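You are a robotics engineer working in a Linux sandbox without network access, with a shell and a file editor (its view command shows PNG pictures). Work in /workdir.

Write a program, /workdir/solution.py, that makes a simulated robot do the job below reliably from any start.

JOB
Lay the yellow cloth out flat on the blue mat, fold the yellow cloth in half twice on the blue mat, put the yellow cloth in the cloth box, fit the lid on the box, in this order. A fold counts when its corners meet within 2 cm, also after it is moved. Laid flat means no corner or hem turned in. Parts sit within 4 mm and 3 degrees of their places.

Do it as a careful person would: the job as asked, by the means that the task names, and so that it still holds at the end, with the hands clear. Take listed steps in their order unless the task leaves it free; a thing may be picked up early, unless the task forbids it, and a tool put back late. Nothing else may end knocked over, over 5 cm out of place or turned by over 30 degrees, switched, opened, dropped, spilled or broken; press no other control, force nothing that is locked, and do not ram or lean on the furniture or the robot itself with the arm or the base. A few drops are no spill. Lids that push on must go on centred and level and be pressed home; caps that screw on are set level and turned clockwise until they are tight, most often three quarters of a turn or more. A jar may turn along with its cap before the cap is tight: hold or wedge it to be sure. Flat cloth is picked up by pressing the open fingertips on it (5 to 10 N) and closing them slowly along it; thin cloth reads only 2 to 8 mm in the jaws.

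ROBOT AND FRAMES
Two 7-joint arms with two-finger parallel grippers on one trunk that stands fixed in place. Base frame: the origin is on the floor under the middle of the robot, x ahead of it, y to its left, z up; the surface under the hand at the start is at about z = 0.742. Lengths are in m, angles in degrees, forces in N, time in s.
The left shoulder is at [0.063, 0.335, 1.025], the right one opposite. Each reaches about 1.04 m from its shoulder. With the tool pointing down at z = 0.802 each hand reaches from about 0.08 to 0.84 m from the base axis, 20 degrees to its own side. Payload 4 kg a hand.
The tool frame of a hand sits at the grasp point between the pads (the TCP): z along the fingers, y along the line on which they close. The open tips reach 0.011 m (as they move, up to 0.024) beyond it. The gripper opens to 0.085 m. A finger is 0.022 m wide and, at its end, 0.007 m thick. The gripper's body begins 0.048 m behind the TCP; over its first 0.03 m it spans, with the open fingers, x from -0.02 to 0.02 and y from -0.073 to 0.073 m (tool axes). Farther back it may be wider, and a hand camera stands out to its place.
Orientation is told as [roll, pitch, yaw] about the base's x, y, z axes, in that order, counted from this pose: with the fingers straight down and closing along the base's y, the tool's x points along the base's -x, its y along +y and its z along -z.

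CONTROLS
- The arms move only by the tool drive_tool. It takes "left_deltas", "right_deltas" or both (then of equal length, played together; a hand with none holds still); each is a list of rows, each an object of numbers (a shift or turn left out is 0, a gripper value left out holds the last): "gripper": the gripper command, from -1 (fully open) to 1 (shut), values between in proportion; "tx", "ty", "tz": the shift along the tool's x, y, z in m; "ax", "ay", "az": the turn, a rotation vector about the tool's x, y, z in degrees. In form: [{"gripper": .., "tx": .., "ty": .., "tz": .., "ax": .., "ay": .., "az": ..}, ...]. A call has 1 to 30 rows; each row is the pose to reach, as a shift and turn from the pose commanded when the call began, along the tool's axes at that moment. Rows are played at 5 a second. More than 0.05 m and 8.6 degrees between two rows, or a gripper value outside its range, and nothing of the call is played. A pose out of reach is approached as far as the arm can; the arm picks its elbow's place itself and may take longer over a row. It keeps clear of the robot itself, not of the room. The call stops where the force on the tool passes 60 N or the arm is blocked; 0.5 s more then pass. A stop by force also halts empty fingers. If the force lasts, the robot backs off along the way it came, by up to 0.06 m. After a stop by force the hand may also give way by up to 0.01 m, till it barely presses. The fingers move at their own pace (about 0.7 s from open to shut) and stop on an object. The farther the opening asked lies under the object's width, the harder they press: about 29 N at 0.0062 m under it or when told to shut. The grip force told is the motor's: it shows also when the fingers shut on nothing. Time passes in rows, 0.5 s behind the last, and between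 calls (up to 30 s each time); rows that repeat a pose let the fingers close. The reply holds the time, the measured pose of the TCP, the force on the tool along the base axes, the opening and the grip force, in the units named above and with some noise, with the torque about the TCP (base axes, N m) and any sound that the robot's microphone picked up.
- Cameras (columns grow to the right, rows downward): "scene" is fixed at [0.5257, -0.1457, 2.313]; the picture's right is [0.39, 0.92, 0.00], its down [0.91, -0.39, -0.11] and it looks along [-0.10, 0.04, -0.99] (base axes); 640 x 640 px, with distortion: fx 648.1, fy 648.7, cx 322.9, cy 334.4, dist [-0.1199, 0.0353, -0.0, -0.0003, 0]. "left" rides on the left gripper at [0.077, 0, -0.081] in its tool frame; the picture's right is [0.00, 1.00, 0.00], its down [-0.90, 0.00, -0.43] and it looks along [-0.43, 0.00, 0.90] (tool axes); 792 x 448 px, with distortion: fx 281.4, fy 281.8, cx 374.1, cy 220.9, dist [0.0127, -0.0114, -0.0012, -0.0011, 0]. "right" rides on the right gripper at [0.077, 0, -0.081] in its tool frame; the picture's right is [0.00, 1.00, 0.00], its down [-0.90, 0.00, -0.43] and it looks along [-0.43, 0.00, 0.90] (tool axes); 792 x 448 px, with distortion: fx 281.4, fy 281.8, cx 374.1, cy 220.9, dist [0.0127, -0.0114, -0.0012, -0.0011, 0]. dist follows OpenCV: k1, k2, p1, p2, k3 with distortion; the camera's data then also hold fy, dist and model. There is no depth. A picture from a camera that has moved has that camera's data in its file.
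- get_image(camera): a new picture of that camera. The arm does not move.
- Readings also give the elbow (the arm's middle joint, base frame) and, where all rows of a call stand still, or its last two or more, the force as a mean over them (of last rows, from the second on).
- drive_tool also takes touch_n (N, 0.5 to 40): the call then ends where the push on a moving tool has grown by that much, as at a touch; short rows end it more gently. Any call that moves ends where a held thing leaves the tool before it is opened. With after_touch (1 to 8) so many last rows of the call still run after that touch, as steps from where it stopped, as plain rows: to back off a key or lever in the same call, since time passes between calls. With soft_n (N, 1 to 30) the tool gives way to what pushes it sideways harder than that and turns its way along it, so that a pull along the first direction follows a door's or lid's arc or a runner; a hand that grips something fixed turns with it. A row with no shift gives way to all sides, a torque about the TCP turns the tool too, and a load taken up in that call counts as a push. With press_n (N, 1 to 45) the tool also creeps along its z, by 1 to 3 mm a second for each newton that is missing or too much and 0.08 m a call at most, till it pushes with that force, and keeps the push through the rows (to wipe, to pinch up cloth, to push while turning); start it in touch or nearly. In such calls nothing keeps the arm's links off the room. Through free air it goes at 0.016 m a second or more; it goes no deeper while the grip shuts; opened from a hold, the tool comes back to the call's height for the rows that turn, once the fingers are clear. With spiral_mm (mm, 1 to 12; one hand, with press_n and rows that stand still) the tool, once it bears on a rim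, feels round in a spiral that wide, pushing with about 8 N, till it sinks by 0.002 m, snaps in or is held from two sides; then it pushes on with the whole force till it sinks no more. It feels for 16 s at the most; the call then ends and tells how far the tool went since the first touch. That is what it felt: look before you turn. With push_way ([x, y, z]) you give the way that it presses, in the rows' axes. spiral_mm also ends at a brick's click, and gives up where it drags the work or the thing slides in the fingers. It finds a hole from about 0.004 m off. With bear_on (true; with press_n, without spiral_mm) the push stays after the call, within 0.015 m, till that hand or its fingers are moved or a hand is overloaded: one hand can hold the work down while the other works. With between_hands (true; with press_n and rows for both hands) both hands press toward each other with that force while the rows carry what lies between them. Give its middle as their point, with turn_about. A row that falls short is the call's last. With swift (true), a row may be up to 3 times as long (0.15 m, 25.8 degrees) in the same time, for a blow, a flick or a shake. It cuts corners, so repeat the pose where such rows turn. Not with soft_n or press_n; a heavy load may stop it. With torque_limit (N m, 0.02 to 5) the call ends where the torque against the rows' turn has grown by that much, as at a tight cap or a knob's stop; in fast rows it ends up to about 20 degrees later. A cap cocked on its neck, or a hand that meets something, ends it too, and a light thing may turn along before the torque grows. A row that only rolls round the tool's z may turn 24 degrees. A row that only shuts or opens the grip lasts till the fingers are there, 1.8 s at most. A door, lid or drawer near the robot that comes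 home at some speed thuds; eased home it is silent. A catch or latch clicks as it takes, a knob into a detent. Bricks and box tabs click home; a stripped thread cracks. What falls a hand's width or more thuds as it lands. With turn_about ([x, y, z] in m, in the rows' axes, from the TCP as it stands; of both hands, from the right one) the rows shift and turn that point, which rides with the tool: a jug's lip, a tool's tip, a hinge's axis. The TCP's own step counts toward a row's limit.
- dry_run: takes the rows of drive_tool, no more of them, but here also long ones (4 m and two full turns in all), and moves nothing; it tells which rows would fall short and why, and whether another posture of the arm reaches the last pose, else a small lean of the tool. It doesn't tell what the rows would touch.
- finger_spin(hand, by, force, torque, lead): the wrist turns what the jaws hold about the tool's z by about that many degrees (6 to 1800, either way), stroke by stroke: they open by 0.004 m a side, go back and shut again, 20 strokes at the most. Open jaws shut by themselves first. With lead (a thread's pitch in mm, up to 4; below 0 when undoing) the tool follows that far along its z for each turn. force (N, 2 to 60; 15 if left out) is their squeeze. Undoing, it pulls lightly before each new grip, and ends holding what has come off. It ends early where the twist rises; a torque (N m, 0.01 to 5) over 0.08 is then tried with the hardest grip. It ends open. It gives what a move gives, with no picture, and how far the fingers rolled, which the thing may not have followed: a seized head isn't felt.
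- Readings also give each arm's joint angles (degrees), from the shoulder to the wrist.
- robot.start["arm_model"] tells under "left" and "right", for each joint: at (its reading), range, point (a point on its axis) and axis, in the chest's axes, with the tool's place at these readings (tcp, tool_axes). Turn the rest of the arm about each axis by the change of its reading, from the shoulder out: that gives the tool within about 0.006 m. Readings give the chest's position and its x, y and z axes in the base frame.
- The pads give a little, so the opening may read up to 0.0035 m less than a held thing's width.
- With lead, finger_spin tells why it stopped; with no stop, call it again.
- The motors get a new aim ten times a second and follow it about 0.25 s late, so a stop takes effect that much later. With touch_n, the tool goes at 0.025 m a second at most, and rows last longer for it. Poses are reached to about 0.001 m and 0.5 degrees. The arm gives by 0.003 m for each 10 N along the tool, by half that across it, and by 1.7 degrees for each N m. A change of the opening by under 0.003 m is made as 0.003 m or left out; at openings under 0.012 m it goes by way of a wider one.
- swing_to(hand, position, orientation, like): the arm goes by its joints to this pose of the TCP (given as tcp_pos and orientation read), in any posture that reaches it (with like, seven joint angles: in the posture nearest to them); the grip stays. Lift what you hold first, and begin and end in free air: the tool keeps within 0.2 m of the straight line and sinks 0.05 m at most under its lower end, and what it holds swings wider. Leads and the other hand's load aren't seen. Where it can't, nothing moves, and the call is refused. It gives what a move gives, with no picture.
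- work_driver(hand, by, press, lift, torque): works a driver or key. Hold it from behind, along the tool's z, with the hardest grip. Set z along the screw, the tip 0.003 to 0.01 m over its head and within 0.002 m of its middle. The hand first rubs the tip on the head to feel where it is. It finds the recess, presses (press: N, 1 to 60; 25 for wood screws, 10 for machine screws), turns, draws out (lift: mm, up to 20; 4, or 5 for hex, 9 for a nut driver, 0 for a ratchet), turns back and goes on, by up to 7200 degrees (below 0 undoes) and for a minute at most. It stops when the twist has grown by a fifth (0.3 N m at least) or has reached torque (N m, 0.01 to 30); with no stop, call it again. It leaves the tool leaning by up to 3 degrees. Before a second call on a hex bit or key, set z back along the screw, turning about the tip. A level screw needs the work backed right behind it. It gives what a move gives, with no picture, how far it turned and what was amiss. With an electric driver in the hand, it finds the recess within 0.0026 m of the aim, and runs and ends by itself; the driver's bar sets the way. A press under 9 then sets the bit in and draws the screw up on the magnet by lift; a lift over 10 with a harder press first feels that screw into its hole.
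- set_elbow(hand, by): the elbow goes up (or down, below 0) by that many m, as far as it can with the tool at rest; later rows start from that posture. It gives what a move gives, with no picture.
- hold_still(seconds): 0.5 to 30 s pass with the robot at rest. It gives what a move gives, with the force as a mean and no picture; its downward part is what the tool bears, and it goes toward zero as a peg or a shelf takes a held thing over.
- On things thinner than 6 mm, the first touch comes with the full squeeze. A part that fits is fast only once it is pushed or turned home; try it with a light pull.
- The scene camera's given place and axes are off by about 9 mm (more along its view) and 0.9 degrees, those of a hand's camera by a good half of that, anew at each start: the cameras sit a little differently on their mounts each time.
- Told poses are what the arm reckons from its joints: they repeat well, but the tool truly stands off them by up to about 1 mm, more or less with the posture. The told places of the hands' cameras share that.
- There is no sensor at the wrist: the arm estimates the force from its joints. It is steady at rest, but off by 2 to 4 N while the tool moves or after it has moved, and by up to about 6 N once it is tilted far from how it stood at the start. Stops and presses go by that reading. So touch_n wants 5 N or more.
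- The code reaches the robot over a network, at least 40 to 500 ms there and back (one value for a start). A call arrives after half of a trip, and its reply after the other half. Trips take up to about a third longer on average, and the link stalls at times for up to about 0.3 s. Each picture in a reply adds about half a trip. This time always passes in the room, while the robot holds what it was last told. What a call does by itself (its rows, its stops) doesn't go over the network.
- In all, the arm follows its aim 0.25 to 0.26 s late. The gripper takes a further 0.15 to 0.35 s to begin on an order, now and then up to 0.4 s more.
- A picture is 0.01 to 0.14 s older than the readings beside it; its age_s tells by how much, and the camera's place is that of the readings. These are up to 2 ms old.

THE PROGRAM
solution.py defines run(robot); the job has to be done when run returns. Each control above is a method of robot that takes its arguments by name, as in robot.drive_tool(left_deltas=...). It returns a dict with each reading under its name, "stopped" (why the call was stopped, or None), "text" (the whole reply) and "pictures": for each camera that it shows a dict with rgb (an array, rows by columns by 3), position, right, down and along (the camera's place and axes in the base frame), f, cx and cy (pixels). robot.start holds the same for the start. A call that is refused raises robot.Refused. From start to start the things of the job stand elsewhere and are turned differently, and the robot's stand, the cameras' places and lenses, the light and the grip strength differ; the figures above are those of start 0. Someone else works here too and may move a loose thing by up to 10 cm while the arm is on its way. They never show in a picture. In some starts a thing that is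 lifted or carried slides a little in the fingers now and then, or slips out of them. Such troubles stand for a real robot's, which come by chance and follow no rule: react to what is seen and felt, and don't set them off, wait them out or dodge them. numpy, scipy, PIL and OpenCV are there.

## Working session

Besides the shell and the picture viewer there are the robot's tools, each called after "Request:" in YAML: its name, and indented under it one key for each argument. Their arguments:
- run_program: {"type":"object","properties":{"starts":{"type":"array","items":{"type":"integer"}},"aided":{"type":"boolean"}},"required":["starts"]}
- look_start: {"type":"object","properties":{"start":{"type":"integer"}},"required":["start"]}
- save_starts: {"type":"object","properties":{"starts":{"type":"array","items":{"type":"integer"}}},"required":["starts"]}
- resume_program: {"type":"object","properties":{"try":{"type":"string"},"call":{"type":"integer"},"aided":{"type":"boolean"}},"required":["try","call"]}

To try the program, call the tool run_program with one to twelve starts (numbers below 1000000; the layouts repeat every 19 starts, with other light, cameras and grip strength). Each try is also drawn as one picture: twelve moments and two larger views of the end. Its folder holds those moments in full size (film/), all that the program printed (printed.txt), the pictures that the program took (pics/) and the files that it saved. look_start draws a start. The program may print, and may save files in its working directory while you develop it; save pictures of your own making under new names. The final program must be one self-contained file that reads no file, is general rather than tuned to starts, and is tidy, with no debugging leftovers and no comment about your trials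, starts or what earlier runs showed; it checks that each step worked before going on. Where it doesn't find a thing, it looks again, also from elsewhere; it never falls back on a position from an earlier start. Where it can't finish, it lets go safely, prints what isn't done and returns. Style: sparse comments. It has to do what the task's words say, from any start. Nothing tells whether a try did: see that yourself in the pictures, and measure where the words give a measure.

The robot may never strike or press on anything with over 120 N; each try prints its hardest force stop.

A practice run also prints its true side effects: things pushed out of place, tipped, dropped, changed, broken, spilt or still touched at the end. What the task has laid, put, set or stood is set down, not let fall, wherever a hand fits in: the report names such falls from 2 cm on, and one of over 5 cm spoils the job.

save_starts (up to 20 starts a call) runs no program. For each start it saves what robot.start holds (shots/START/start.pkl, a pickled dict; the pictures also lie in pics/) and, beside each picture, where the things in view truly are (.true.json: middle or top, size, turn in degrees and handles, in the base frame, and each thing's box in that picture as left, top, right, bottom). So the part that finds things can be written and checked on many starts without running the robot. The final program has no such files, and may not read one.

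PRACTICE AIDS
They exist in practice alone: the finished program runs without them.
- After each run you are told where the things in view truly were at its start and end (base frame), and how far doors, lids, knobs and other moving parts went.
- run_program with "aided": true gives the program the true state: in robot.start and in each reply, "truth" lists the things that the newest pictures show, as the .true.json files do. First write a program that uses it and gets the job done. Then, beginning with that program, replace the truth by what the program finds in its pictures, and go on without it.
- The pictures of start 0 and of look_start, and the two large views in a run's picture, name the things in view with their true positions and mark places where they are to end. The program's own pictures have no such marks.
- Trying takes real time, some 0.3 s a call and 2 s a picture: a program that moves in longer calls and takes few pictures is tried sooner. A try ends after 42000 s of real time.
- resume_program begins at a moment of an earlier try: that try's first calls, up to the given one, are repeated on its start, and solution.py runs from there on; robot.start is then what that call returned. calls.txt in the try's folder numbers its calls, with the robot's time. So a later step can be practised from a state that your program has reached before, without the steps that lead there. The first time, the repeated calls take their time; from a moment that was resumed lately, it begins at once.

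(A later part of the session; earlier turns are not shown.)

```bash
cd /workdir && cat src/e_spread.py src/z_run.py src/dbg.py
```

```text
    # ------------------------------------------------------------ laying the cloth flat

    def lay(self):
        """Lift the cloth, draw it taut and drag it down over the mat. Returns whether it has come down as a whole sheet.

        Such a sheet is drawn on till the held hem is past the table's edge, where its pleat can drop out."""
        way = unit(self.arms.at["left"][:2] - self.arms.at["right"][:2])

        def aloft(gap):
            return {h: spot([-0.03, self.middle] + SIDE[h] * way * gap / 2, 0.37) for h in HANDS}

        self.move_pair([{h: self.rise(h, 0.1) for h in HANDS}, aloft(max(0.17, self.gap() - 0.01))])
        if way[1] < 0.9:
            self.move_pair([aloft(0.34)], 0.004, touch_n=5)
        self.move_pair([self.pair(0.06, 0.37, np.clip(self.gap() - 0.01, 0.17, 0.27))])
        self.move_pair([self.pair(0.06, 0.37, 0.42)], 0.004, touch_n=5)
        gap = self.gap() - 0.005
        dbg("gap", gap, self.held); _A[0] = 0; snap(self, "taut")  #DBG
        self.move_pair([self.pair(x, z, gap) for x, z in [(0.14, 0.37)] * 4 + [(0.125, 0.35), (-0.17, 0.13)]], 0.025)
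        band = Grid((0, self.middle - 0.14), (0.04, self.middle + 0.14), 0.004)
        share = band.share([self.look(h) for h in HANDS], is_yellow)
        whole = np.nansum(share) > 0.72 * max(np.isfinite(share).sum(), share.size / 3)
        dbg("WHOLE", whole, "%.2f %.2f" % (np.nanmean(share), np.isfinite(share).mean())); dbg_truth(self.frame)  #DBG
        self.move_pair([self.pair(TABLE_EDGE + (-0.035 if whole else 0.06), 0.025, gap)], 0.025)
        return whole

    @staticmethod
    def side_tips(shape, held):
        """Places on the sides of the drawn-out cloth, first those that stick out most."""
        distance = norm(shape.outline - held)
        aside = across(unit(shape.outline[np.argmax(distance)] - held))
        flank = sorted(shape.outline[abs(distance - 0.26) < 0.03], key=lambda xy: xy @ aside)
        tips = [c for c in shape.corners() if 0.19 < norm(c.xy - held) < 0.35] + [shape.hem_near(xy) for xy in flank[:1] + flank[-1:]]
        return sorted(tips, key=lambda c: -abs((c.xy - held) @ aside) - 0.15 * c.score)

    @staticmethod
    def neighbours(shape, held):
        """The square corners that have hung lowest."""
        return [c for c in shape.corners() if c.score > 0.65 and c.inward[0] < -0.6 and c.xy[0] > held[0] + 0.06]

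    def open_out(self, shape):
        """Draw the cloth out by one corner; lay it from that corner and a tip, then from the corner that this lays bare."""
        options = [(c, self.plan_hold("left", c)) for c in shape.corners()]
        options = [option for option in options if option[1]]
        if not options:
            return self.fetch(shape)
        corner, hold = max(options, key=lambda option: option[0].score + 2 * norm(option[0].xy - shape.centre))
        self.park("right")
        self.pinch({"left": corner}, {"left": hold})
        self.trail("left")
        for candidates in (self.side_tips, self.neighbours):
            self.move(left=spot(tilt=(0, 22)))
            left = self.arms.at["left"]
            for corner in candidates(self.survey_with("right"), left[:2]):
                hold = self.plan_hold("right", corner, left[:2])
                if hold and self.arms.clearance({"left": left, "right": self.over(corner, hold)}) > 0:
                    dbg("pick", corner.xy, corner.score, hold)  #DBG
                    break
            else:
                break
            self.pinch({"right": corner}, {"right": hold})
            if self.lay():
                break
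            self.unhand(["right"])
        self.unhand(list(self.held))

    def fetch(self, shape):
        """Pinch the cloth where it is easiest to reach, also in the box, and bring it to the middle of the mat."""
        room = np.minimum(cv2.distanceTransform(shape.mask.astype(np.uint8), cv2.DIST_L2, 3) * shape.grid.cell, 0.035)
        ease = np.minimum(room, abs(self.box.distance(shape.grid.xy)) - 0.015) - 0.02 * norm(shape.grid.xy - [-0.08, self.middle])
        xy = shape.grid.xy[np.unravel_index(np.argmax(ease), ease.shape)]
        hand = "left" if xy[1] > self.middle else "right"
        self.park(OTHER[hand])
        self.travel({hand: spot(xy, 0.1, self.easy_yaw(hand, xy, 60), 0.05, (0, 0))}, 0.1)
        self.arms.move({hand: spot(z=-0.018)}, 0.004, touch_n=6)
        self.held[hand] = self.arms.at[hand][3]
        self.slide_fingers({hand: 0}, 0.003)
        self.move(0.03, **{hand: spot(z=0.36)})
        self.trail(hand)
        self.unhand([hand])

    def edge_to_lift(self, shape):
        """The best two neighbouring corners and their holds, by hand; None if no two show."""
        options = []
        for left, right in permutations([c for c in shape.corners() if c.score > (0.6 if shape.cover > 0.85 else SQUARE)], 2):
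            along = unit(left.xy - right.xy)
            inner = across(along) * np.sign((shape.centre - left.xy) @ across(along))
            if (0.26 < norm(left.xy - right.xy) < 0.37 and along[1] > -0.3
                    and left.inward @ unit(inner - along) > 0.88 and right.inward @ unit(inner + along) > 0.88):
                corners = {"left": left, "right": right}
                holds = {h: self.plan_hold(h, corners[h], corners[OTHER[h]].xy) for h in HANDS}
                if all(holds.values()) and self.arms.clearance({h: self.over(corners[h], holds[h]) for h in HANDS}) > 0.005:
                    options.append((min(left.score, right.score) - sum(hold.cost for hold in holds.values()) / 2000, corners, holds))
        return max(options, key=lambda option: option[0])[1:] if options else None

    @staticmethod
    def far_corners(shape):
        """The two far corners by hand, if the cloth lies in its full width and hangs over the table's edge."""
        slab = shape.rectangle()
        if shape.overhangs() and slab.size[0] > 0.22 and 0.32 < slab.size[1] < 0.39 and shape.cover * CLOTH ** 2 > 0.9 * slab.size.prod():
            ways = {h: heading(slab.yaw + 45 * SIDE[h]) for h in HANDS}
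            return {h: Corner(shape.outline[np.argmax(shape.outline @ way)], -way, 0.0) for h, way in ways.items()}
        return None

    @staticmethod
    def slack_diagonal(shape):
        """Where four square corners show, the two that lie across the shorter diagonal, by hand; else None."""
        corners = sorted([c for c in shape.corners()[:4] if c.score > 0.72], key=lambda c: bearing(c.xy - shape.centre))
        if len(corners) < 4 or shape.cover < 0.8:
            return None
        ends = min((corners[::2], corners[1::2]), key=lambda ends: norm(ends[0].xy - ends[1].xy))
        if 0.012 < CLOTH * 2 ** 0.5 - norm(ends[0].xy - ends[1].xy) < 0.09:
            return dict(zip(HANDS, sorted(ends, key=lambda c: -c.xy[1])))
        return None

    def drag(self, corners, shifts):
        """Press the shut fingertips on two corners and move them through these shifts."""
        places = {h: c.xy + 0.026 * c.inward for h, c in corners.items()}
        self.travel({h: spot(xy, 0.06, self.easy_yaw(h, xy, 10), 0, (0, 0)) for h, xy in places.items()})
        self.touch(HANDS)
        self.move(0.01, **{h: [spot(z=self.arms.at[h][2] - 0.0012)] + [spot(xy + shift) for shift in shifts[h]] + [spot()] for h, xy in places.items()})
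        self.move(0.02, **{h: spot(z=0.06) for h in HANDS})

    def stretch(self, corners):
        span = corners["left"].xy - corners["right"].xy
        self.drag(corners, {h: [SIDE[h] * unit(span) * (CLOTH * 2 ** 0.5 - norm(span)) / 2] for h in HANDS})

    def draw_in(self, corners):
        """Draw the far hem taut and on, till the whole cloth is on the mat."""
        span = corners["left"].xy - corners["right"].xy
        width = min(norm(span) + 0.025, CLOTH + 0.002)
        self.drag(corners, {h: [SIDE[h] * unit(span) * (width - norm(span)) / 2, [FAR_HEM, self.middle + SIDE[h] * width / 2] - c.xy]
                            for h, c in corners.items()})

    def spread(self, shape):
        """Work on the cloth till it lies flat."""
        lays = stretches = 0
        for _ in range(24):
            far, diagonal = self.far_corners(shape), self.slack_diagonal(shape)
            try:
                if self.box.distance(shape.centre) < 0.03:
                    self.fetch(shape)
                elif far and stretches < 2:
                    dbg("STEP draw")  #DBG
                    stretches += 1
                    self.draw_in(far)
                elif diagonal and stretches < 3:
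                    dbg("STEP stretch")  #DBG
                    stretches += 1
                    self.stretch(diagonal)
                elif lays < (4 if shape.cover > 0.6 else 2) and (edge := self.edge_to_lift(shape)):
                    dbg("STEP edge", "%.0f" % bearing(edge[0]["left"].xy + edge[0]["right"].xy - 2 * shape.centre)); dbg(edge[1])  #DBG
                    lays, stretches = lays + 1, 0
                    self.pinch(*edge)
                    self.lay()
                    self.unhand(HANDS)
                else:
                    dbg("STEP open")  #DBG
                    lays = stretches = 0
                    self.open_out(shape)
            except Trouble as trouble:
                dbg("TROUBLE", trouble)  #DBG
                self.let_go()
            shape = self.survey()
            if shape.folded(0):
                return shape
        raise Trouble("the cloth does not lie flat")

    # ------------------------------------------------------------ all steps in order

    def pack_cloth(self):
        """Go on from whatever state the cloth is seen in, till it lies folded in the box."""
        folds = 0
        for _ in range(16):
            shape = self.survey()
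            folds = next((n for n in (folds, folds - 1) if n > 0 and shape.folded(n)), 0)
            if not shape.folded(folds):
                self.done = 0
                shape = self.spread(shape)
            self.done = folds + 1
            dbg("STEP", STEPS[self.done])  #DBG
            try:
                (self.fold_once, self.fold_again, self.stow)[folds](shape.folded(folds))
            except Trouble as trouble:
                dbg("TROUBLE", trouble)  #DBG
                self.let_go()
            if folds == 2 and self.cloth_in_box():
                self.done = 4
                return
            folds = min(folds + 1, 2)
        raise Trouble("the cloth does not stay folded")

    def work(self):
        self.get_ready()
        self.carry_lid(LID_PARK)
        self.pack_cloth()
        self.fit_lid()
        self.done = 5

    def withdraw(self):
        for step in (self.let_go, lambda: self.park("left"), lambda: self.park("right")):
            with suppress(Trouble, self.robot.Refused):
                step()


def run(robot):
    robot = DbgRobot(robot)  #DBG
    job = Job(robot)
    try:
        job.work()
    except (Trouble, robot.Refused) as trouble:
        print(f"Not done: {', '.join(STEPS[job.done:])} ({trouble}).")
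    except Exception:  #DBG
        dbg(_tb.format_exc()); print(_tb.format_exc()[-60:]); return  #DBG
    job.withdraw()
    job.look("right"); dbg("END", job.done); dbg_truth(job.frame, "box lid"); dbg_truth(job.frame, "cloth box")  #DBG

import time as _time, json as _json, traceback as _tb
_log = open("log.txt", "w")
_T = {}
_N = [0]
_LIMIT = [380]
def dbg(*a):
    print(*[np.round(x, 4).tolist() if isinstance(x, (np.ndarray, float)) else x for x in a], file=_log, flush=True)
def dbg_note(reply):
    for t in reply.get("truth") or []:
        _T[t["name"] + (" top" if "top" in t and t["name"] != "blue mat" else "")] = t
def dbg_move(arms, track, options):
    r = arms.reply
    for h in track:
        dbg(f"    #{_N[0]} t={r['clock']:.1f} {h[0]}", arms.tip(h), "err %.4f" % norm(arms.measured(h)[0] - arms.aim[h][0]), "yaw %.0f" % arms.at[h][3],
            "F", np.round(arms.force(h), 1), "w", r[h + "_grip_width"], r[h + "_grasp_force"], "q", np.round(r[h + "_joint angles"]).astype(int).tolist(), (r["stopped"] or "")[:110])
    extra = [l for l in r["text"].split("\n") if "sound" in l or "reach" in l or "heard" in l]
    if extra: dbg("    !!", extra)
def dbg_truth(frame, what="yellow cloth"):
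    t = _T.get(what)
    if t is None: return None
    if what == "yellow cloth":
        k = frame.from_base(np.array(t["own_corners"]))
        dbg("  TRUE cloth", np.round(k, 3), "open", t["lies_open"], "top %.3f" % (t["top_z"] - TABLE_Z), "gaps", [int(1000 * d) for d in sorted(norm(k[i] - k[j]) for i in range(4) for j in range(i)) if d < 0.12]); return k
    c = frame.from_base(np.array(t.get("centre", t.get("top"))))
    dbg("  TRUE", what, c, "yaw %.1f" % wrap(t["yaw"] - bearing(frame.axes[:, 0]), 90), "tilt", t.get("tilt")); return c
class DbgRobot:
    def __init__(self, robot):
        self._r, self.start, self.Refused = robot, robot.start, robot.Refused
        dbg_note(robot.start)
    def __getattr__(self, name):
        def call(**kw):
            _N[0] += 1
            if _N[0] > _LIMIT[0]: raise RuntimeError("call limit")
            rep = getattr(self._r, name)(**kw); dbg_note(rep); return rep
        return call
def dbg_map(name, job, views, marks=(), lines=(), low=(-0.3, -0.3), high=(0.26, 0.36)):
    if name == "boxed": low, high = (-0.3, -0.68), (0.26, -0.02)
    g = Grid(low, high, 0.001); ims = []
    for v in views:
        rgb, clear = v.sample(at_height(g.xy, 0)); im = np.ascontiguousarray((rgb * np.where(clear, 1, 0.5)[..., None])[..., ::-1].astype(np.uint8))
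        px = lambda p: tuple(int(round(x)) for x in ((np.asarray(p)[:2] - g.low) / g.cell)[::-1])
        for l in lines: cv2.polylines(im, [np.array([px(p) for p in l])], True, (0, 0, 255), 1)
        for i, m in enumerate(marks): cv2.circle(im, px(m), 5, (0, 0, 255) if i == 0 else (255, 0, 255), 1)
        ims.append(im)
    cv2.imwrite(f"m{_N[0]:03d}_{name}.jpg", np.hstack(ims), [1, 92])
_S = {}
def dbg_state(job):
    sl = lambda x: [x.centre.tolist(), x.yaw]
    _S[_N[0]] = dict(origin=job.frame.origin.tolist(), axes=job.frame.axes.tolist(), mounts={k: v.tolist() for k, v in job.mounts.items()},
                     lid=sl(job.lid), box=sl(job.box), held={h: float(x) for h, x in job.held.items()})
    _json.dump(_S, open("state.json", "w"))
def dbg_resume(robot):
    """A job as it stood in an earlier try (RESUME is put in by build.py)."""
    robot = DbgRobot(robot); _N[0] = RESUME["call"]
    start = dict(robot.start)
    if "left_tcp_pos" not in start: start = dict(robot._r.hold_still(seconds=0.5)); _N[0] += 1
    start["arm_model"] = RESUME["arm_model"]; robot.start = start
    job = Job(robot)
    job.frame.origin, job.frame.axes = np.array(RESUME["origin"]), np.array(RESUME["axes"])
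    for k, v in RESUME["mounts"].items(): job.mounts[k][:] = v
    job.lid = Slab(*RESUME.get("lid", [LID_PARK, 0]), LID, LID_HEIGHT, LID_HEIGHT)
    job.box = Slab(*RESUME.get("box", [[-0.046, -0.344], 0]), BOX, 0.002, BOX_HEIGHT)
    job.held = dict(RESUME.get("held", {}))
    for h in HANDS:
        job.arms.at[h][3] = 130 * SIDE[h]
        if job.arms.width(h) < 0.01: job.arms.at[h][6] = 0
    job.arms.adopt()
    return job
def dbg_shape(job, shape, name, marks=None):
    cs = shape.corners(); dbg_state(job)
    r = shape.rectangle()
    dbg(f"[{_N[0]}]", name, "cover %.3f" % shape.cover, "rect %.3fx%.3f yaw %.0f misfit %.3f" % (*r.size, r.yaw, shape.misfit(r)), "corners", [(np.round(c.xy, 3).tolist(), round(bearing(c.inward)), round(c.score, 2)) for c in cs])
    dbg_truth(job.frame)
    dbg_map(name, job, shape.views, marks if marks is not None else [c.xy for c in cs], [shape.outline])
def snap(job, name, hands=("right",)):
    for h in hands:
        v = job.look(h); cv2.imwrite(f"r{_N[0]:03d}_{name}_{h[0]}.jpg", v.rgb[..., ::-1].astype(np.uint8), [1, 92])
    dbg_state(job); t = _T.get("yellow cloth")
    if t is None: return
    k = job.frame.from_base(np.array(t["own_corners"])) @ turn_z(_A[0])
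    dbg("--", _N[0], name, " ".join("(%d %d %d)" % tuple(np.round(p * 1000)) for p in k), "top %d" % (1000 * (t["top_z"] - TABLE_Z)), "gaps", [int(1000 * d) for d in sorted(norm(k[i] - k[j]) for i in range(4) for j in range(i)) if d < 0.12])
_A = [23]
def tr(job, name):
    dbg_state(job); t = _T.get("yellow cloth")
    if t is None: return
    k = job.frame.from_base(np.array(t["own_corners"])) @ turn_z(_A[0])
    dbg("--", _N[0], name, " ".join("(%d %d %d)" % tuple(np.round(p * 1000)) for p in k), "top %d" % (1000 * (t["top_z"] - TABLE_Z)), "gaps", [int(1000 * d) for d in sorted(norm(k[i] - k[j]) for i in range(4) for j in range(i)) if d < 0.12][-2:])
```

```bash
cd /workdir && cat src/f_fold.py src/g_lid.py
```

```text
    # ------------------------------------------------------------ folding

    def edge_under(self, hand, xy, out, length=CLOTH):
        """The middle of a straight edge, as it is seen from close by."""
        shape, axes = Shape([self.look(hand)]), np.array([out, across(out)])
        local = (shape.outline - xy) @ axes.T
        beside = local[abs(local[:, 0] + 0.035) < 0.025, 1]
        parts = local[(abs(local) < [0.025, 0.04]).all(1), 0], beside[abs(beside - length / 2) < 0.025], beside[abs(beside + length / 2) < 0.025]
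        dbg_map("edge", self, shape.views, [xy], [shape.outline]); dbg("edge", hand, [round(float(np.median(p)), 4) if len(p) else None for p in parts])  #DBG
        if min(map(len, parts)) < 6:
            raise Trouble("the cloth is no longer where it was seen")
        hem, one_end, other_end = map(np.median, parts)
        return xy + np.array([hem + shape.grid.cell / 2, (one_end + other_end) / 2]) @ axes

    def pinch_ridge(self):
        """Pinch up a ridge from one hand to the other."""
        empty = HANDS
        for press in (0.0022, 0.0026, 0.003):
            empty = self.pinch_here(empty, press)
            if not empty:
                snap(self, "pinch")  #DBG
                return
            self.move(**{h: [spot(z=0.035), spot(grip=PINCH)] for h in empty})
        raise Trouble("the cloth could not be pinched")

    def fold(self, centre, way, lean=0):
        """Lift the ridge till both halves hang from it, and lay them down together along way.

        lean: of the right hand. It eases the bend under the fingers, which would shift the layers against each other."""
        start = dict(self.arms.at)
        span = start["left"][:2] - start["right"][:2]
        turn = wrap(bearing(across(way)) - bearing(span), 360)

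        def at(ahead, z, grip=None, share=1.0):
            return {h: spot(centre + ahead * way + SIDE[h] * norm(span) / 2 * across(way), z, s[3] + turn, grip,
                            turn_z(turn)[:2, :2] @ s[4:6] + (h == "right") * share * lean * way) for h, s in start.items()}

        self.move_pair([{h: spot(z=z) for h in HANDS} for z in (0.14, 0.15, 0.16, 0.17, 0.185, 0.185, 0.185)], 0.015)
        tr(self, "up")  #DBG
        self.move_pair([at(-0.16, 0.185)] * 3, 0.015)
        tr(self, "hang")  #DBG
        self.move_pair([at(*point) for point in ((-0.16, 0.17), (-0.12, 0.148), (-0.03, 0.08), (0.02, 0.035), (0.065, 0.012))], 0.015)
        self.held = {}
        ends = [at(0.077, 0.012 + lean / 8000, 0.03, 0.8), at(0.092, 0.012, 0.06, 0), at(0.115, 0.012, None, 0), at(0.115, 0.07, None, 0)]
        self.move(0.01, **{h: [end[h] for end in ends] for h in HANDS})

    def fold_once(self, slab):
        """Halve the cloth and leave it askew, so that the arms pass each other at the second fold."""
        outs = {h: heading(slab.yaw + 90 * SIDE[h]) for h in HANDS}
        edges = {h: slab.centre + out * slab.size[1] / 2 for h, out in outs.items()}
        self.travel({h: spot(edges[h] - FROM_HEM * outs[h], 0.09, slab.yaw + 90 * SIDE[h], PINCH, (0, 0)) for h in HANDS})
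        self.move(**{h: spot(self.edge_under(h, edges[h], outs[h]) - FROM_HEM * outs[h], 0.04) for h in HANDS})
        self.pinch_ridge()
        centre = np.array([max(-0.04, self.frame.from_base([0.43, 0, 0])[0]), self.middle + 0.01])
        askew = np.clip(self.bearing_from_shoulder("left", centre + [0.02, 0.14]) + 40, 10, 35)
        _A[0] = askew  #DBG
        self.fold(centre, heading(askew))

    def strip_under(self, xy, inward):
        """The open edge near xy, and how wide a strip of the lower layer shows there."""
        offsets = np.arange(-0.02, 0.045, 0.0005)
        places = xy + np.linspace(-0.06, 0.06, 120)[:, None, None] * across(inward) + offsets[:, None] * inward
        red = self.look("right").sample(at_height(places, 0.001))[0][..., 0].reshape(12, 10, -1).mean(1)
        red /= np.percentile(red, 85, axis=1, keepdims=True) + 1
        edges = offsets[np.argmax(red > 0.7, 1)]
        if abs(np.median(edges) - 0.01) > 0.02:
            raise Trouble("the cloth is no longer where it was seen")
        shadow = cv2.morphologyEx(red, cv2.MORPH_BLACKHAT, np.ones((1, 9))) * (abs(offsets - edges[:, None] - 0.01) < 0.0085)
        strips = (offsets[shadow.argmax(1)] - edges)[shadow.max(1) > 0.04]
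        dbg("STRIP", np.round(edges[::5] * 1000).astype(int), np.round(strips * 1000).astype(int), int(100 * np.median(shadow.max(1))))  #DBG
        return xy + np.median(edges) * inward, np.median(strips) if len(strips) > 3 else 0.0

    def draw_back(self, creases, out, stroke):
        """Hands pin the crease with one finger and draw the upper layer toward it with the other."""
        self.travel({h: spot(xy - 0.042 * out, 0.05, bearing(out) + 90 * SIDE[h], 0.055, (0, 0)) for h, xy in creases.items()}, 0.05)
        self.touch(list(creases))
        self.slide_fingers(dict.fromkeys(creases, 0.055 - stroke), 0.0025, out)

    def fold_again(self, slab):
        """Fold across the first crease. At the open edge a strip of the lower layer is bared and pinched; the upper layer rides on it."""
        out = heading(slab.yaw)
        hem = slab.centre - out * slab.size[0] / 2
        for attempt in range(6):
            self.travel({"right": spot(hem + 0.02 * out, 0.05, slab.yaw, PINCH, -14 * out)}, 0.05)
            hem, strip = self.strip_under(hem, out)
            tr(self, "drag")  #DBG
            crease = hem + slab.size[0] * out
            if strip > 0.0058:
                break
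            if attempt or strip:
                self.draw_back({"left": crease}, out, 0.009 - strip)
            else:
                self.draw_back({h: crease + 0.12 * SIDE[h] * across(out) for h in HANDS}, out, 0.02)
        self.travel({"left": spot(crease - FROM_HEM * out, 0.08, slab.yaw + 180, PINCH, 4 * out)}, 0.05)
        hem, crease = self.edge_under("right", hem, -out), self.edge_under("left", crease, out)
        self.move(0.025, left=spot(crease - FROM_HEM * out, 0.025), right=spot(hem + (np.clip(strip, 0.005, 0.01) - 0.0125) * out, 0.016, tilt=2 * out))
        self.pinch_ridge()
        self.fold((hem + crease) / 2 - 0.01 * across(out), -across(out), 45)

    def stow(self, slab):
        """Stand the second crease up between the fingers and draw the cloth over the rim, so that its layers never hang apart."""
        body = heading(slab.yaw + 90)
        edge = slab.centre - body * slab.size[1] / 2
        self.park("left")
        self.measure_box()
        self.travel({"right": spot(edge + 0.03 * body, 0.09, slab.yaw - 180, 0.04, (0, 0))})
        seen = Shape([self.look("right")]).hem_near(edge)
        if norm(seen.xy - edge) > 0.008:
            raise Trouble("the cloth is no longer where it was seen")
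        self.move(0.03, right=spot(seen.xy + 0.01 * body, 0.05, tilt=-3 * body))
        if self.pinch_here(["right"], 0.003, body, thickest=0.02):
            raise Trouble("the cloth could not be pinched")
        snap(self, "gather")  #DBG
        box, body = self.box, heading(self.box.yaw + 90)
        for path in (((0.19, 0.035),), ((0.15, 0.085), (0.06, 0.085), (-0.02, 0.06), (-0.065, 0.02))):
            self.move(0.015, right=[spot(z=0.035)] + [spot(box.centre + way * body, z, box.yaw - 180, None, (0, 0)) for way, z in path])
            self.check_holds()
            tr(self, "drawn")  #DBG
        self.release(0.03, body)
        self.move(0.015, right=[spot(box.centre - 0.045 * body, grip=0), spot(z=0.018), spot(box.centre - 0.09 * body)])
        _A[0] = 0  #DBG

    def cloth_in_box(self):
        """Whether the cloth lies in the box, still folded."""
        self.measure_box()
        try:
            shape = Shape([self.look("right")], 0.007)
        except Trouble:
            return False
        dbg_shape(self, shape, "boxed"); snap(self, "boxed")  #DBG
        slab = shape.rectangle()
        return self.box.distance(shape.outline).max() < 0 and abs(slab.size - CLOTH / 2).max() < 0.018 and shape.misfit(slab) < 0.025

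    # ------------------------------------------------------------ box and lid

    def look_down(self, hand, xy):
        self.travel({hand: self.viewpoint(hand, xy, 0.27)}, 0.11)
        return self.look(hand)

    def measure_box(self):
        for aside in ((0, 0), (0.05, 0.05), (-0.03, -0.06)):
            view = self.look_down("right", self.box.centre + aside)
            box = locate_box([view], self.lid)
            if box and fit_slabs([(box, [view], whiteness, 0.15)])[0] > 0.6:
                self.box = box
                dbg("measure box", box.centre, box.yaw, box.size); dbg_truth(self.frame, "cloth box")  #DBG
                return
        raise Trouble("the box is not in sight")

    def find_knob(self, hand):
        """Look for the lid's knob from above; it may be on the mat or on the box."""
        for xy in (self.lid.centre, np.array([-0.05, 0.3 * SIDE[hand]]), np.array([-0.05, self.middle])):
            knob = locate_knob(self.look_down(hand, xy))
            if knob is not None:
                self.lid.centre = knob
                dbg("find knob", knob); dbg_truth(self.frame, "box lid"); dbg_state(self)  #DBG
                return
        raise Trouble("the lid is not in sight")

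    def knob_under(self, hand, top):
        """Where the knob is, seen from just above it."""
        grid = Grid(self.lid.centre - 0.07, self.lid.centre + 0.07, 0.001)
        view = self.look(hand)
        green = np.nan_to_num(grid.share([view], is_green, top)).astype(np.float32)
        fits = cv2.filter2D(green, -1, disc(16), borderType=cv2.BORDER_CONSTANT)
        if fits.max() < 0.8:
            raise Trouble("the lid is no longer where it was seen")
        places = grid.xy[fits > fits.max() - 0.03]
        return places[np.argmax(norm(places - view.pose()[0][:2]))]

    def take_lid(self, hand):
        """Grip the knob and lift the lid a little."""
        arms, xy = self.arms, self.lid.centre
        toward = self.bearing_from_shoulder(hand, xy)
        yaws = [toward + SIDE[hand] * turn for turn in (75, 180)]
        stances = [(yaw, tilt) for yaw, tilt in ((yaw, arms.level_tilt(hand, xy, yaw)) for yaw in yaws) if tilt is not None]
        if not stances:
            raise Trouble("the lid is out of reach")
        yaw, tilt = min(stances, key=lambda stance: round(norm(stance[1]) / 8))
        top = KNOB_HEIGHT
        if self.box.distance(xy) < 0.7 * LID:
            self.travel({hand: spot(xy, 0.1, yaw, 0, tilt)}, 0.11)
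            arms.move({hand: spot(z=top - 0.005)}, 0.005, touch_n=5)
            top = max(top, arms.tip(hand)[2])
        self.travel({hand: spot(xy, top + 0.05, yaw, OPEN, tilt)}, 0.11)
        for height in (0.02, 0.005):
            self.move(**{hand: spot(xy, top + height)})
            before, xy = xy, self.knob_under(hand, top)
            dbg("knob", xy, top)  #DBG
        if norm(xy - before) > 0.006:
            raise Trouble("the lid is no longer where it was seen")
        if arms.move({hand: [spot(xy), spot(z=top - KNOB_HEIGHT + KNOB_GRIP)]}, 0.005, touch_n=8):
            raise Trouble("the fingers met the knob")
        self.move(**{hand: spot(grip=0)})
        self.move(0.01, **{hand: spot(z=arms.at[hand][2] + 0.012)})
        self.check_knob(hand)

    def check_knob(self, hand):
        self.lid.centre = self.arms.at[hand][:2].copy()
        if not 0.027 < self.arms.width(hand) < 0.036:
            raise Trouble("the knob is not in the fingers")

    def lid_waypoint(self, hand, xy, yaw):
        """Where the hand has to go so that the lid, as it now sits in the fingers, has this place and yaw."""
        view, at = self.look(hand), self.arms.at[hand]
        z = at[2] - KNOB_GRIP + LID_HEIGHT
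        grid = Grid(at[:2] - 0.25, at[:2] + 0.25, 0.004)
        lid = Slab(*best_rectangle(grid, grid.share([view], is_pale, z), (LID, LID), range(-45, 45, 2), norm(grid.xy - at[:2]) < 0.005)[:2], LID, z, z)
        quality = fit_slabs([(lid, [view], whiteness, 0.15)])[0]
        dbg("held", lid.centre, lid.yaw, lid.size[0], quality); dbg_truth(self.frame, "box lid")  #DBG
        turn = wrap(yaw - lid.yaw, 90)
        return spot(xy, yaw=at[3] + turn, tilt=turn_z(turn)[:2, :2] @ at[4:6])

    def open_hand(self, hand, width=OPEN):
        """Open the hand; if it holds the lid, lower that first till it rests."""
        arms = self.arms
        if arms.at[hand][6] == 0 and arms.width(hand) > 0.02:
            arms.move({hand: spot(z=KNOB_GRIP - 0.004)}, 0.004, touch_n=6)
        self.move(**{hand: spot(grip=max(width, arms.at[hand][6]))})

    def carry_lid(self, xy):
        """Bring the lid to xy on the mat, square to the box."""
        for _ in range(5):
            hand = "left" if max(xy[1], self.lid.centre[1]) > self.middle + 0.1 else "right"
            try:
                self.park(OTHER[hand])
                self.take_lid(hand)
                self.move(0.025, **{hand: self.lid_waypoint(hand, xy, self.box.yaw)})
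                self.check_knob(hand)
            except Trouble as trouble:
                dbg("TROUBLE", trouble)  #DBG
                pass
            self.open_hand(hand)
            self.find_knob(hand)
            if norm(self.lid.centre - xy) < 0.025:
                return
        raise Trouble("the lid could not be moved")

    def seat_lid(self):
        """Set the held lid into the box's mouth and press it home."""
        arms, box = self.arms, self.box
        home = KNOB_GRIP + BOX_HEIGHT - LID_PLUG
        self.move(0.02, right=self.lid_waypoint("right", box.centre + unit(self.lid.centre - box.centre) * 0.33, box.yaw))
        self.move(0.02, right=[spot(z=home + 0.02), spot(box.centre)])
        for twist in (0, 0, 1, -1):
            self.check_knob("right")
            self.move(0.005, right=self.lid_waypoint("right", box.centre, box.yaw + twist))
            arms.move({"right": spot(z=home - 0.008)}, 0.003, touch_n=6)
            if arms.tip("right")[2] > home + 0.0028:
                arms.feel_round("right")
            dbg("seat", arms.tip("right"), home)  #DBG
            if arms.tip("right")[2] < home + 0.0028:
                arms.move({"right": spot(z=home - 0.012)}, 0.002, touch_n=15)
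                return
            self.move(0.005, right=spot(z=home + 0.018))
        self.move(0.005, right=self.lid_waypoint("right", box.centre, box.yaw))

    def lid_sits(self):
        """Press on two opposite corners of the lid and feel whether both are down on the rim."""
        heights = []
        for corner in self.box.corners()[::2]:
            xy = self.box.centre + 0.75 * (corner - self.box.centre)
            self.travel({"right": spot(xy, 0.1, self.easy_yaw("right", xy), 0, (0, 0))}, 0.1)
            self.move(right=spot(z=0.068))
            self.arms.move({"right": spot(z=0.035)}, 0.002, touch_n=6)
            heights.append(self.arms.tip("right")[2] - (BOX_HEIGHT + LID_HEIGHT - LID_PLUG))
        dbg("heights", np.array(heights))  #DBG
        return max(map(abs, heights)) < 0.003

    def fit_lid(self):
        for _ in range(3):
            self.carry_lid(np.array([-0.07, self.middle]))
            try:
                self.park("left")
                self.measure_box()
                self.take_lid("right")
                self.seat_lid()
            except Trouble as trouble:
                dbg("TROUBLE", trouble)  #DBG
                pass
            self.open_hand("right")
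            self.find_knob("right")
            if norm(self.lid.centre - self.box.centre) < 0.025 and self.lid_sits():
                return
        raise Trouble("the lid does not sit on the box")
```

```bash
cd /workdir && cat dev/seq.py && python3 dev/seq.py 054 && cat dev/ed.py && cat dev/pick.py dev/stages.py dev/trails.py && ls
```

```text
# seq.py RUNNO: one line per try: steps, cover/misfit after each, troubles
import sys,glob,re
for r in sys.argv[1:]:
  for f in sorted(glob.glob(f'/workdir/runs/{r}*/log.txt'),key=lambda f:int(re.search(r'start(\d+)',f)[1])):
    if '_' in r and not f.endswith(r+'/log.txt'): continue
    o=[]; n=0
    for l in open(f):
        m=re.match(r'\s+#(\d+)',l)
        if m: n=int(m[1]); continue
        m=re.match(r'\[(\d+)\] (survey1?|boxed) cover (\S+) rect (\S+)x(\S+) yaw (\S+) misfit (\S+)',l)
        if m and m[2]!='survey1': o.append(f"[{m[1]}]{float(m[3])*100:.0f}/{float(m[7])*1000:.0f}")
        elif l.startswith('STEP'): o.append(l[5:].strip().replace(' ','').replace('thefirstfold','F1').replace('thesecondfold','F2').replace('puttingtheclothinthebox','STOW').replace('stretch','str'))
        elif l.startswith('TROUBLE'): o.append(f'!{n}:'+l[8:].strip().replace('the ','')[:24].replace(' ','_'))
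        elif l.startswith('MISS'): o.append('miss')
        elif l.startswith('gap'): o.append('g%d'%(1000*float(l.split()[1])))
        elif l.startswith('END'): o.append(l.strip())
    print(f.split('/')[-2].replace('_start',':'),' '.join(o))
054:0 !23:lid_is_no_longer_where_i [45]24/58 open miss g328 [95]25/45 open !111:cloth_is_no_longer_where [118]25/44 open g309 [163]33/83 open g269 [205]23/61 open g339 g269 [263]30/80 open g244 g251 [324]34/101 open miss g319 g274
054:2 !23:lid_is_no_longer_where_i [45]25/44 open miss !54:cloth_is_no_longer_where [63]26/51 open g185 g413 [121]34/101 open g193 g228 [178]50/71 open g185 g254 [239]50/34 open g337 g268 [298]56/31 open g238 g254 [358]49/39 open
054:3 [38]22/75 open g316 [78]28/69 open g351 g260 [135]48/69 open g313 g290 [192]46/69 open g228 g265 [251]48/87 edge14 g309 [273]71/10 draw [282]100/8 F1 ENDS [[0.164, 0.161], [0.16, 0.16]] [301]51/8 F2 ENDS [[0.165, 0.164], [0.16, 0.162]] [335]26/10 STOW [356]26/16 !377:lid_is_no_longer_where_i
054:5 [38]31/64 open g242 g316 [96]58/41 edge-13 g306 [117]69/19 draw [126]100/8 F1 ENDS [[0.163, 0.161], [0.16, 0.163]] [145]51/6 F2 ENDS [[0.163, 0.176], [0.167, 0.163]] [173]32/51 open g339 [215]34/42 open g344 [258]39/85 open g346 [300]24/31 open g282 g388 [360]26/58 open
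054:6 [38]27/45 open g267 g230 [96]54/30 open g353 g360 [154]44/141 open g222 [196]61/58 open !206:stopped_in_row_21_(left_ [214]46/81 open g301 g377 [270]29/46 open g375 g232 [328]57/23 draw [337]98/10 F1 ENDS [[0.162, 0.162], [0.16, 0.164]] [356]51/11 F2 ENDS [[0.173, 0.162], [0.167, 0.164]]
054:7 [38]27/71 open g337 g298 [97]46/68 open g227 g295 [156]54/51 edge21 g313 [177]70/21 draw [186]101/7 F1 ENDS [[0.161, 0.162], [0.163, 0.167]] [205]52/8 F2 ENDS [[0.164, 0.165], [0.162, 0.163]] [246]26/11 STOW [267]25/12 END 5
054:8 [38]25/56 open miss g332 [87]31/44 open g329 [125]38/128 open g299 [167]25/43 open g288 [209]26/52 open g276 [251]23/35 open g233 g300 [309]21/39 open g271 [353]22/46 open g240
054:9 [38]23/89 open g373 g157 [94]27/83 open g261 g300 [151]50/64 open g271 !178:right_hand_has_lost_clot [187]30/58 open g278 [227]35/33 open g250 [267]35/88 edge-20 miss g222 [295]24/45 open miss g368 g334 [359]39/73 open
054:10 [38]30/57 open g328 g268 [96]58/39 edge6 g305 [117]68/10 draw [126]100/5 F1 ENDS [[0.162, 0.164], [0.162, 0.162]] [145]52/10 F2 ENDS [[0.178, 0.165], [0.172, 0.164]] [179]31/45 open g296 [221]26/53 open g303 [263]22/28 open g172 g395 [323]28/60 open g338 [365]42/122 open
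054:12 [38]27/66 open g291 g254 [94]66/36 draw [103]96/58 edge-92 g309 [126]71/13 draw [135]100/10 F1 ENDS [[0.167, 0.164], [0.159, 0.158]] [154]51/8 F2 ENDS [[0.173, 0.162], [0.156, 0.16]] [190]26/11 STOW [211]27/16 !241:stopped_in_row_8_(right_ !257:stopped_in_row_5_(right_ !316:stopped_in_row_16_(right
054:14 [38]21/79 open g228 g352 [94]30/53 open g273 [134]41/69 open g296 g246 [193]38/63 open g276 g301 [252]38/125 open g272 g196 [309]47/46 open g205 [349]31/82 open g296
054:16 [38]30/82 open miss g392 g292 [102]42/93 open g375 g305 [160]71/9 draw [169]100/7 F1 ENDS [[0.163, 0.164], [0.158, 0.162]] [188]52/6 F2 ENDS [[0.169, 0.166], [0.169, 0.166]] [223]32/46 open g256 g414 [279]44/82 open g365 g270 [336]66/7 draw [345]100/11 F1 ENDS [[0.165, 0.168], [0.158, 0.162]] [364]50/12 F2 ENDS [[0.182, 0.166], [0.179, 0.164]] !376:uneven
def sub(path, old, new):
    s = open(path).read(); assert s.count(old) == 1, (path, old[:50], s.count(old)); open(path, 'w').write(s.replace(old, new))
def cut(path, a, b, new):
    s = open(path).read(); i = s.index(a); j = s.index(b, i) if b else len(s); open(path, 'w').write(s[:i] + new + s[j:])
A, B, C, D, E, F, G, Z = ('/workdir/src/' + n + '.py' for n in 'a_base b_shape c_job d_cloth e_spread f_fold g_lid z_run'.split())
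# pick.py HEIGHT RUN start:call,call ... : survey maps of chosen calls
import sys,glob,cv2,numpy as np,os
h=int(sys.argv[1]); W=int(os.environ.get('W',1900)); T=[]; run=None
for a in sys.argv[2:]:
    if ':' not in a: run=a; continue
    s,cs=a.split(':')
    for c in cs.split(','):
        for f in sorted(glob.glob(f'/workdir/runs/{run}_start{s}/[mr]{int(c):03d}_*.jpg')):
            im=cv2.imread(f)
            if os.path.basename(f)[0]=='m': im=im[:,:660][30:500,100:600]
            else: im=im[:,100:650]
            t=cv2.resize(im,(int(h*im.shape[1]/im.shape[0]),h),interpolation=cv2.INTER_AREA)
            lab=f'{s}:'+os.path.basename(f)[1:-4]
            cv2.putText(t,lab,(2,11),0,0.4,(0,0,0),3); cv2.putText(t,lab,(2,11),0,0.4,(255,255,255),1); T.append(t)
rows=[[]]
for t in T:
    if sum(x.shape[1] for x in rows[-1])+t.shape[1]>W: rows.append([])
    rows[-1].append(t)
rows=[np.hstack(r) for r in rows]; W=max(r.shape[1] for r in rows)
cv2.imwrite('/tmp/a.png',np.vstack([np.pad(r,((0,0),(0,W-r.shape[1]),(0,0))) for r in rows]))
# stages.py H RUN start:endcall ... : the two survey1 maps before each survey at endcall, and that survey
import sys,glob,os,subprocess
args=[]
for a in sys.argv[3:]:
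    s,cs=a.split(':'); o=[]
    fs=sorted(glob.glob(f'/workdir/runs/{sys.argv[2]}_start{s}/m*_survey*.jpg')); ns=[int(os.path.basename(f)[1:].split('_')[0]) for f in fs]
    for c in cs.split(','):
        i=ns.index(int(c)); o+=ns[max(0,i-int(os.environ.get('N',2))):i+1]
    args.append(s+':'+','.join(map(str,o)))
subprocess.run(['python3','/workdir/dev/pick.py',sys.argv[1],sys.argv[2]]+args)
# trails.py RUN starts: after each trail: distances of the 4 true corners from the left hand; at each taut: corner heights below the hands
import sys,re,numpy as np
for s in sys.argv[2:]:
    L=open(f'/workdir/runs/{sys.argv[1]}_start{s}/log.txt').read().split('\n'); tip={}; o=[]; w={}
    for i,l in enumerate(L):
        m=re.match(r'\s+#(\d+) t=\S+ (\w) (\[.*?\]) .* w ([\d.]+) ',l)
        if m: tip[m[2]]=np.array(eval(m[3])); w[m[2]]=float(m[4])*1000
        m=re.match(r'\[(\d+)\] survey1 ',l)
        if m and tip['l'][0]>-0.1:
            k=np.array(eval(re.search(r'\[\[.*\]\]',L[i+1])[0])); d=np.linalg.norm(k-tip['l'],axis=1)*100; j=d.argmin()
            o.append(f"\n  {m[1]} T{j} w{w['l']:.1f} "+'/'.join('%d'%x for x in np.roll(d,-j)))
        m=re.match(r'pick (\[.*?\]) (\S+)',l)
        if m and tip['l'][0]>-0.1: o.append('%s%d'%('NEAR' if eval(m[1])[0]<-0.045 else 'far',100*float(m[2])))
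        m=re.match(r'-- (\d+) taut (.*) top',l)
        if m:
            k=np.array([[int(x) for x in p.split()] for p in re.findall(r'\((.*?)\)',m[2])])/1000
            dl,dr=[np.linalg.norm(k-tip[h],axis=1)*100 for h in 'lr']
            o.append(f"| L{dl.argmin()}d{dl.min():.0f} R{dr.argmin()}d{dr.min():.0f} w{w['r']:.1f} g{np.linalg.norm(tip['l']-tip['r'])*100:.0f} "+'/'.join('%d'%(37-100*z) for z in k[:,2]))
    print(s,' '.join(o))
build.py
dev
loc
log.txt
pics
runs
shots
solution.py
src
start0
```

```bash
cd /workdir && ls dev && python3 dev/trails.py 054 3 5 6 7 10 12 16 && python3 dev/stages.py 300 054 3:135,192,251 5:96 7:97,156
```

```text
arm.py
c.sh
c_job_old.py
clear.py
corner.py
e1.py
e2.py
e3.py
e4.py
e5.py
e6.py
ed.py
ev.sh
f2.py
f_fold_off16.py
folds.py
geo.py
grabs.py
k.sh
kin.py
l2.sh
lg.sh
lib0.py
maps.py
mock.py
mont.py
off.py
pick.py
picks.py
plan.py
posture.py
raw.py
seq.py
sides.py
sm.sh
snaps.py
src_v1
src_v2
src_v3
src_v4
src_v5
stages.py
trails.py
x1.py
x10.py
x11.py
x12.py
x13.py
x14.py
x15.py
x16.py
x17.py
x18.py
x19.py
x2.py
x20.py
x21.py
x22.py
x23.py
x24.py
x3.py
x4.py
x5.py
x6.py
x7.py
x8.py
x9.py
x9_m3.py
zoom.py
3 
  53 T3 w2.3 2/24/37/11 far29 | L3d3 R0d11 w2.0 g32 10/12/13/1 
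  93 T1 w2.3 3/18/33/15 far72 | L1d4 R3d5 w2.0 g36 21/0/7/4 | L1d4 R0d4 w2.0 g27 2/1/22/28 
  150 T2 w2.0 2/20/31/26 far48 | L2d4 R3d10 w2.0 g32 15/27/2/8 | L2d4 R1d4 w2.0 g30 29/3/2/18 
  207 T0 w2.0 2/14/28/19 far32 | L0d4 R1d13 w3.6 g23 2/10/17/22 | L0d3 R3d3 w2.0 g27 1/23/29/2 | L1d3 R2d3 w2.0 g31 28/0/2/29
5 
  53 T3 w2.1 2/23/42/18 far0 | L3d4 R2d18 w1.5 g25 22/20/16/3 | L3d3 R2d7 w1.5 g32 28/24/5/2 | L0d4 R1d4 w2.1 g31 2/2/28/29 
  188 T0 w2.1 2/19/42/22 NEAR31 | L0d4 R1d13 w2.4 g34 2/10/12/13 
  230 T2 w1.5 6/20/39/26 far23 | L2d6 R1d13 w2.1 g35 14/12/1/20 
  273 T0 w2.1 3/9/33/15 NEAR58 | L0d5 R2d10 w2.1 g35 4/2/9/13 
  315 T2 w2.1 1/20/35/19 far49 | L2d5 R1d8 w10.8 g29 20/8/4/21 | L2d5 R0d3 w2.1 g39 2/9/4/17 
  376 T0 w2.1 4/11/32/21 NEAR85
6 
  53 T3 w2.0 1/19/38/13 NEAR41 | L3d5 R0d3 w2.4 g27 0/24/26/4 | L3d5 R2d4 w2.0 g24 28/28/3/5 
  113 T1 w2.0 1/18/40/19 NEAR47 | L1d3 R3d13 w1.6 g36 13/3/22/12 | L1d3 R3d10 w2.0 g37 16/2/22/10 
  169 T2 w2.0 3/20/37/25 far53 | L2d3 R3d5 w2.4 g23 25/27/2/4 
  229 T2 w2.4 4/25/34/11 NEAR69 | L2d4 R3d4 w2.0 g31 24/18/0/0 | L2d4 R0d3 w2.0 g38 1/13/-1/18 
  286 T0 w2.7 3/25/34/14 far63 | L0d4 R2d7 w1.6 g38 2/15/6/18 | L0d4 R3d5 w2.0 g24 2/26/26/2
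7 
  53 T3 w2.0 2/21/43/16 far23 | L3d3 R1d13 w1.6 g34 25/11/15/2 | L3d3 R0d4 w2.0 g30 2/28/18/2 
  112 T1 w1.6 3/22/27/10 far29 | L1d4 R0d10 w2.9 g23 7/3/25/12 | L1d4 R2d4 w2.0 g30 19/3/2/28 | L0d3 R3d3 w2.0 g32 0/30/29/2
10 
  53 T3 w1.9 2/21/41/15 NEAR35 | L3d4 R0d9 w1.9 g33 7/19/27/2 | L3d4 R2d3 w1.9 g27 29/29/0/2 | L0d4 R1d4 w1.9 g31 2/2/29/29 
  194 T0 w1.9 8/16/27/27 far56 | L0d9 R3d9 w1.9 g30 6/10/12/8 
  236 T2 w1.9 3/5/29/16 NEAR62 | L2d4 R0d3 w2.9 g31 0/13/2/2 
  278 T0 w1.9 2/16/33/25 far20 | L0d2 R3d11 w2.4 g18 0/23/26/9 | L0d2 R2d4 w1.9 g40 1/16/1/19 
  338 T2 w1.9 3/16/40/18 far38 | L2d4 R0d10 w1.9 g34 7/23/2/14 
  380 T0 w1.9 6/27/32/23 far36
12 
  53 T3 w1.5 1/18/39/21 NEAR46 | L3d4 R0d10 w1.2 g30 9/22/26/3 | L3d4 R2d3 w1.9 g26 29/29/2/4 | L2d4 R1d4 w1.9 g31 26/3/2/28
16 
  53 T3 w2.0 2/23/43/17 far23 | L3d3 R1d10 w1.6 g40 24/8/13/2 | L3d3 R0d4 w2.0 g30 2/29/16/2 
  117 T1 w2.0 2/18/41/24 NEAR49 | L1d4 R3d10 w1.6 g38 24/2/15/10 | L1d4 R0d4 w2.0 g31 2/2/28/29 
  238 T1 w2.0 3/18/42/17 NEAR0 | L1d4 R0d15 w1.6 g26 14/2/23/21 | L1d4 R3d4 w2.0 g42 20/2/19/2 
  295 T3 w2.0 2/16/43/17 NEAR60 | L3d3 R1d10 w2.4 g37 22/8/15/2 | L3d3 R0d3 w2.0 g28 2/27/29/2
```

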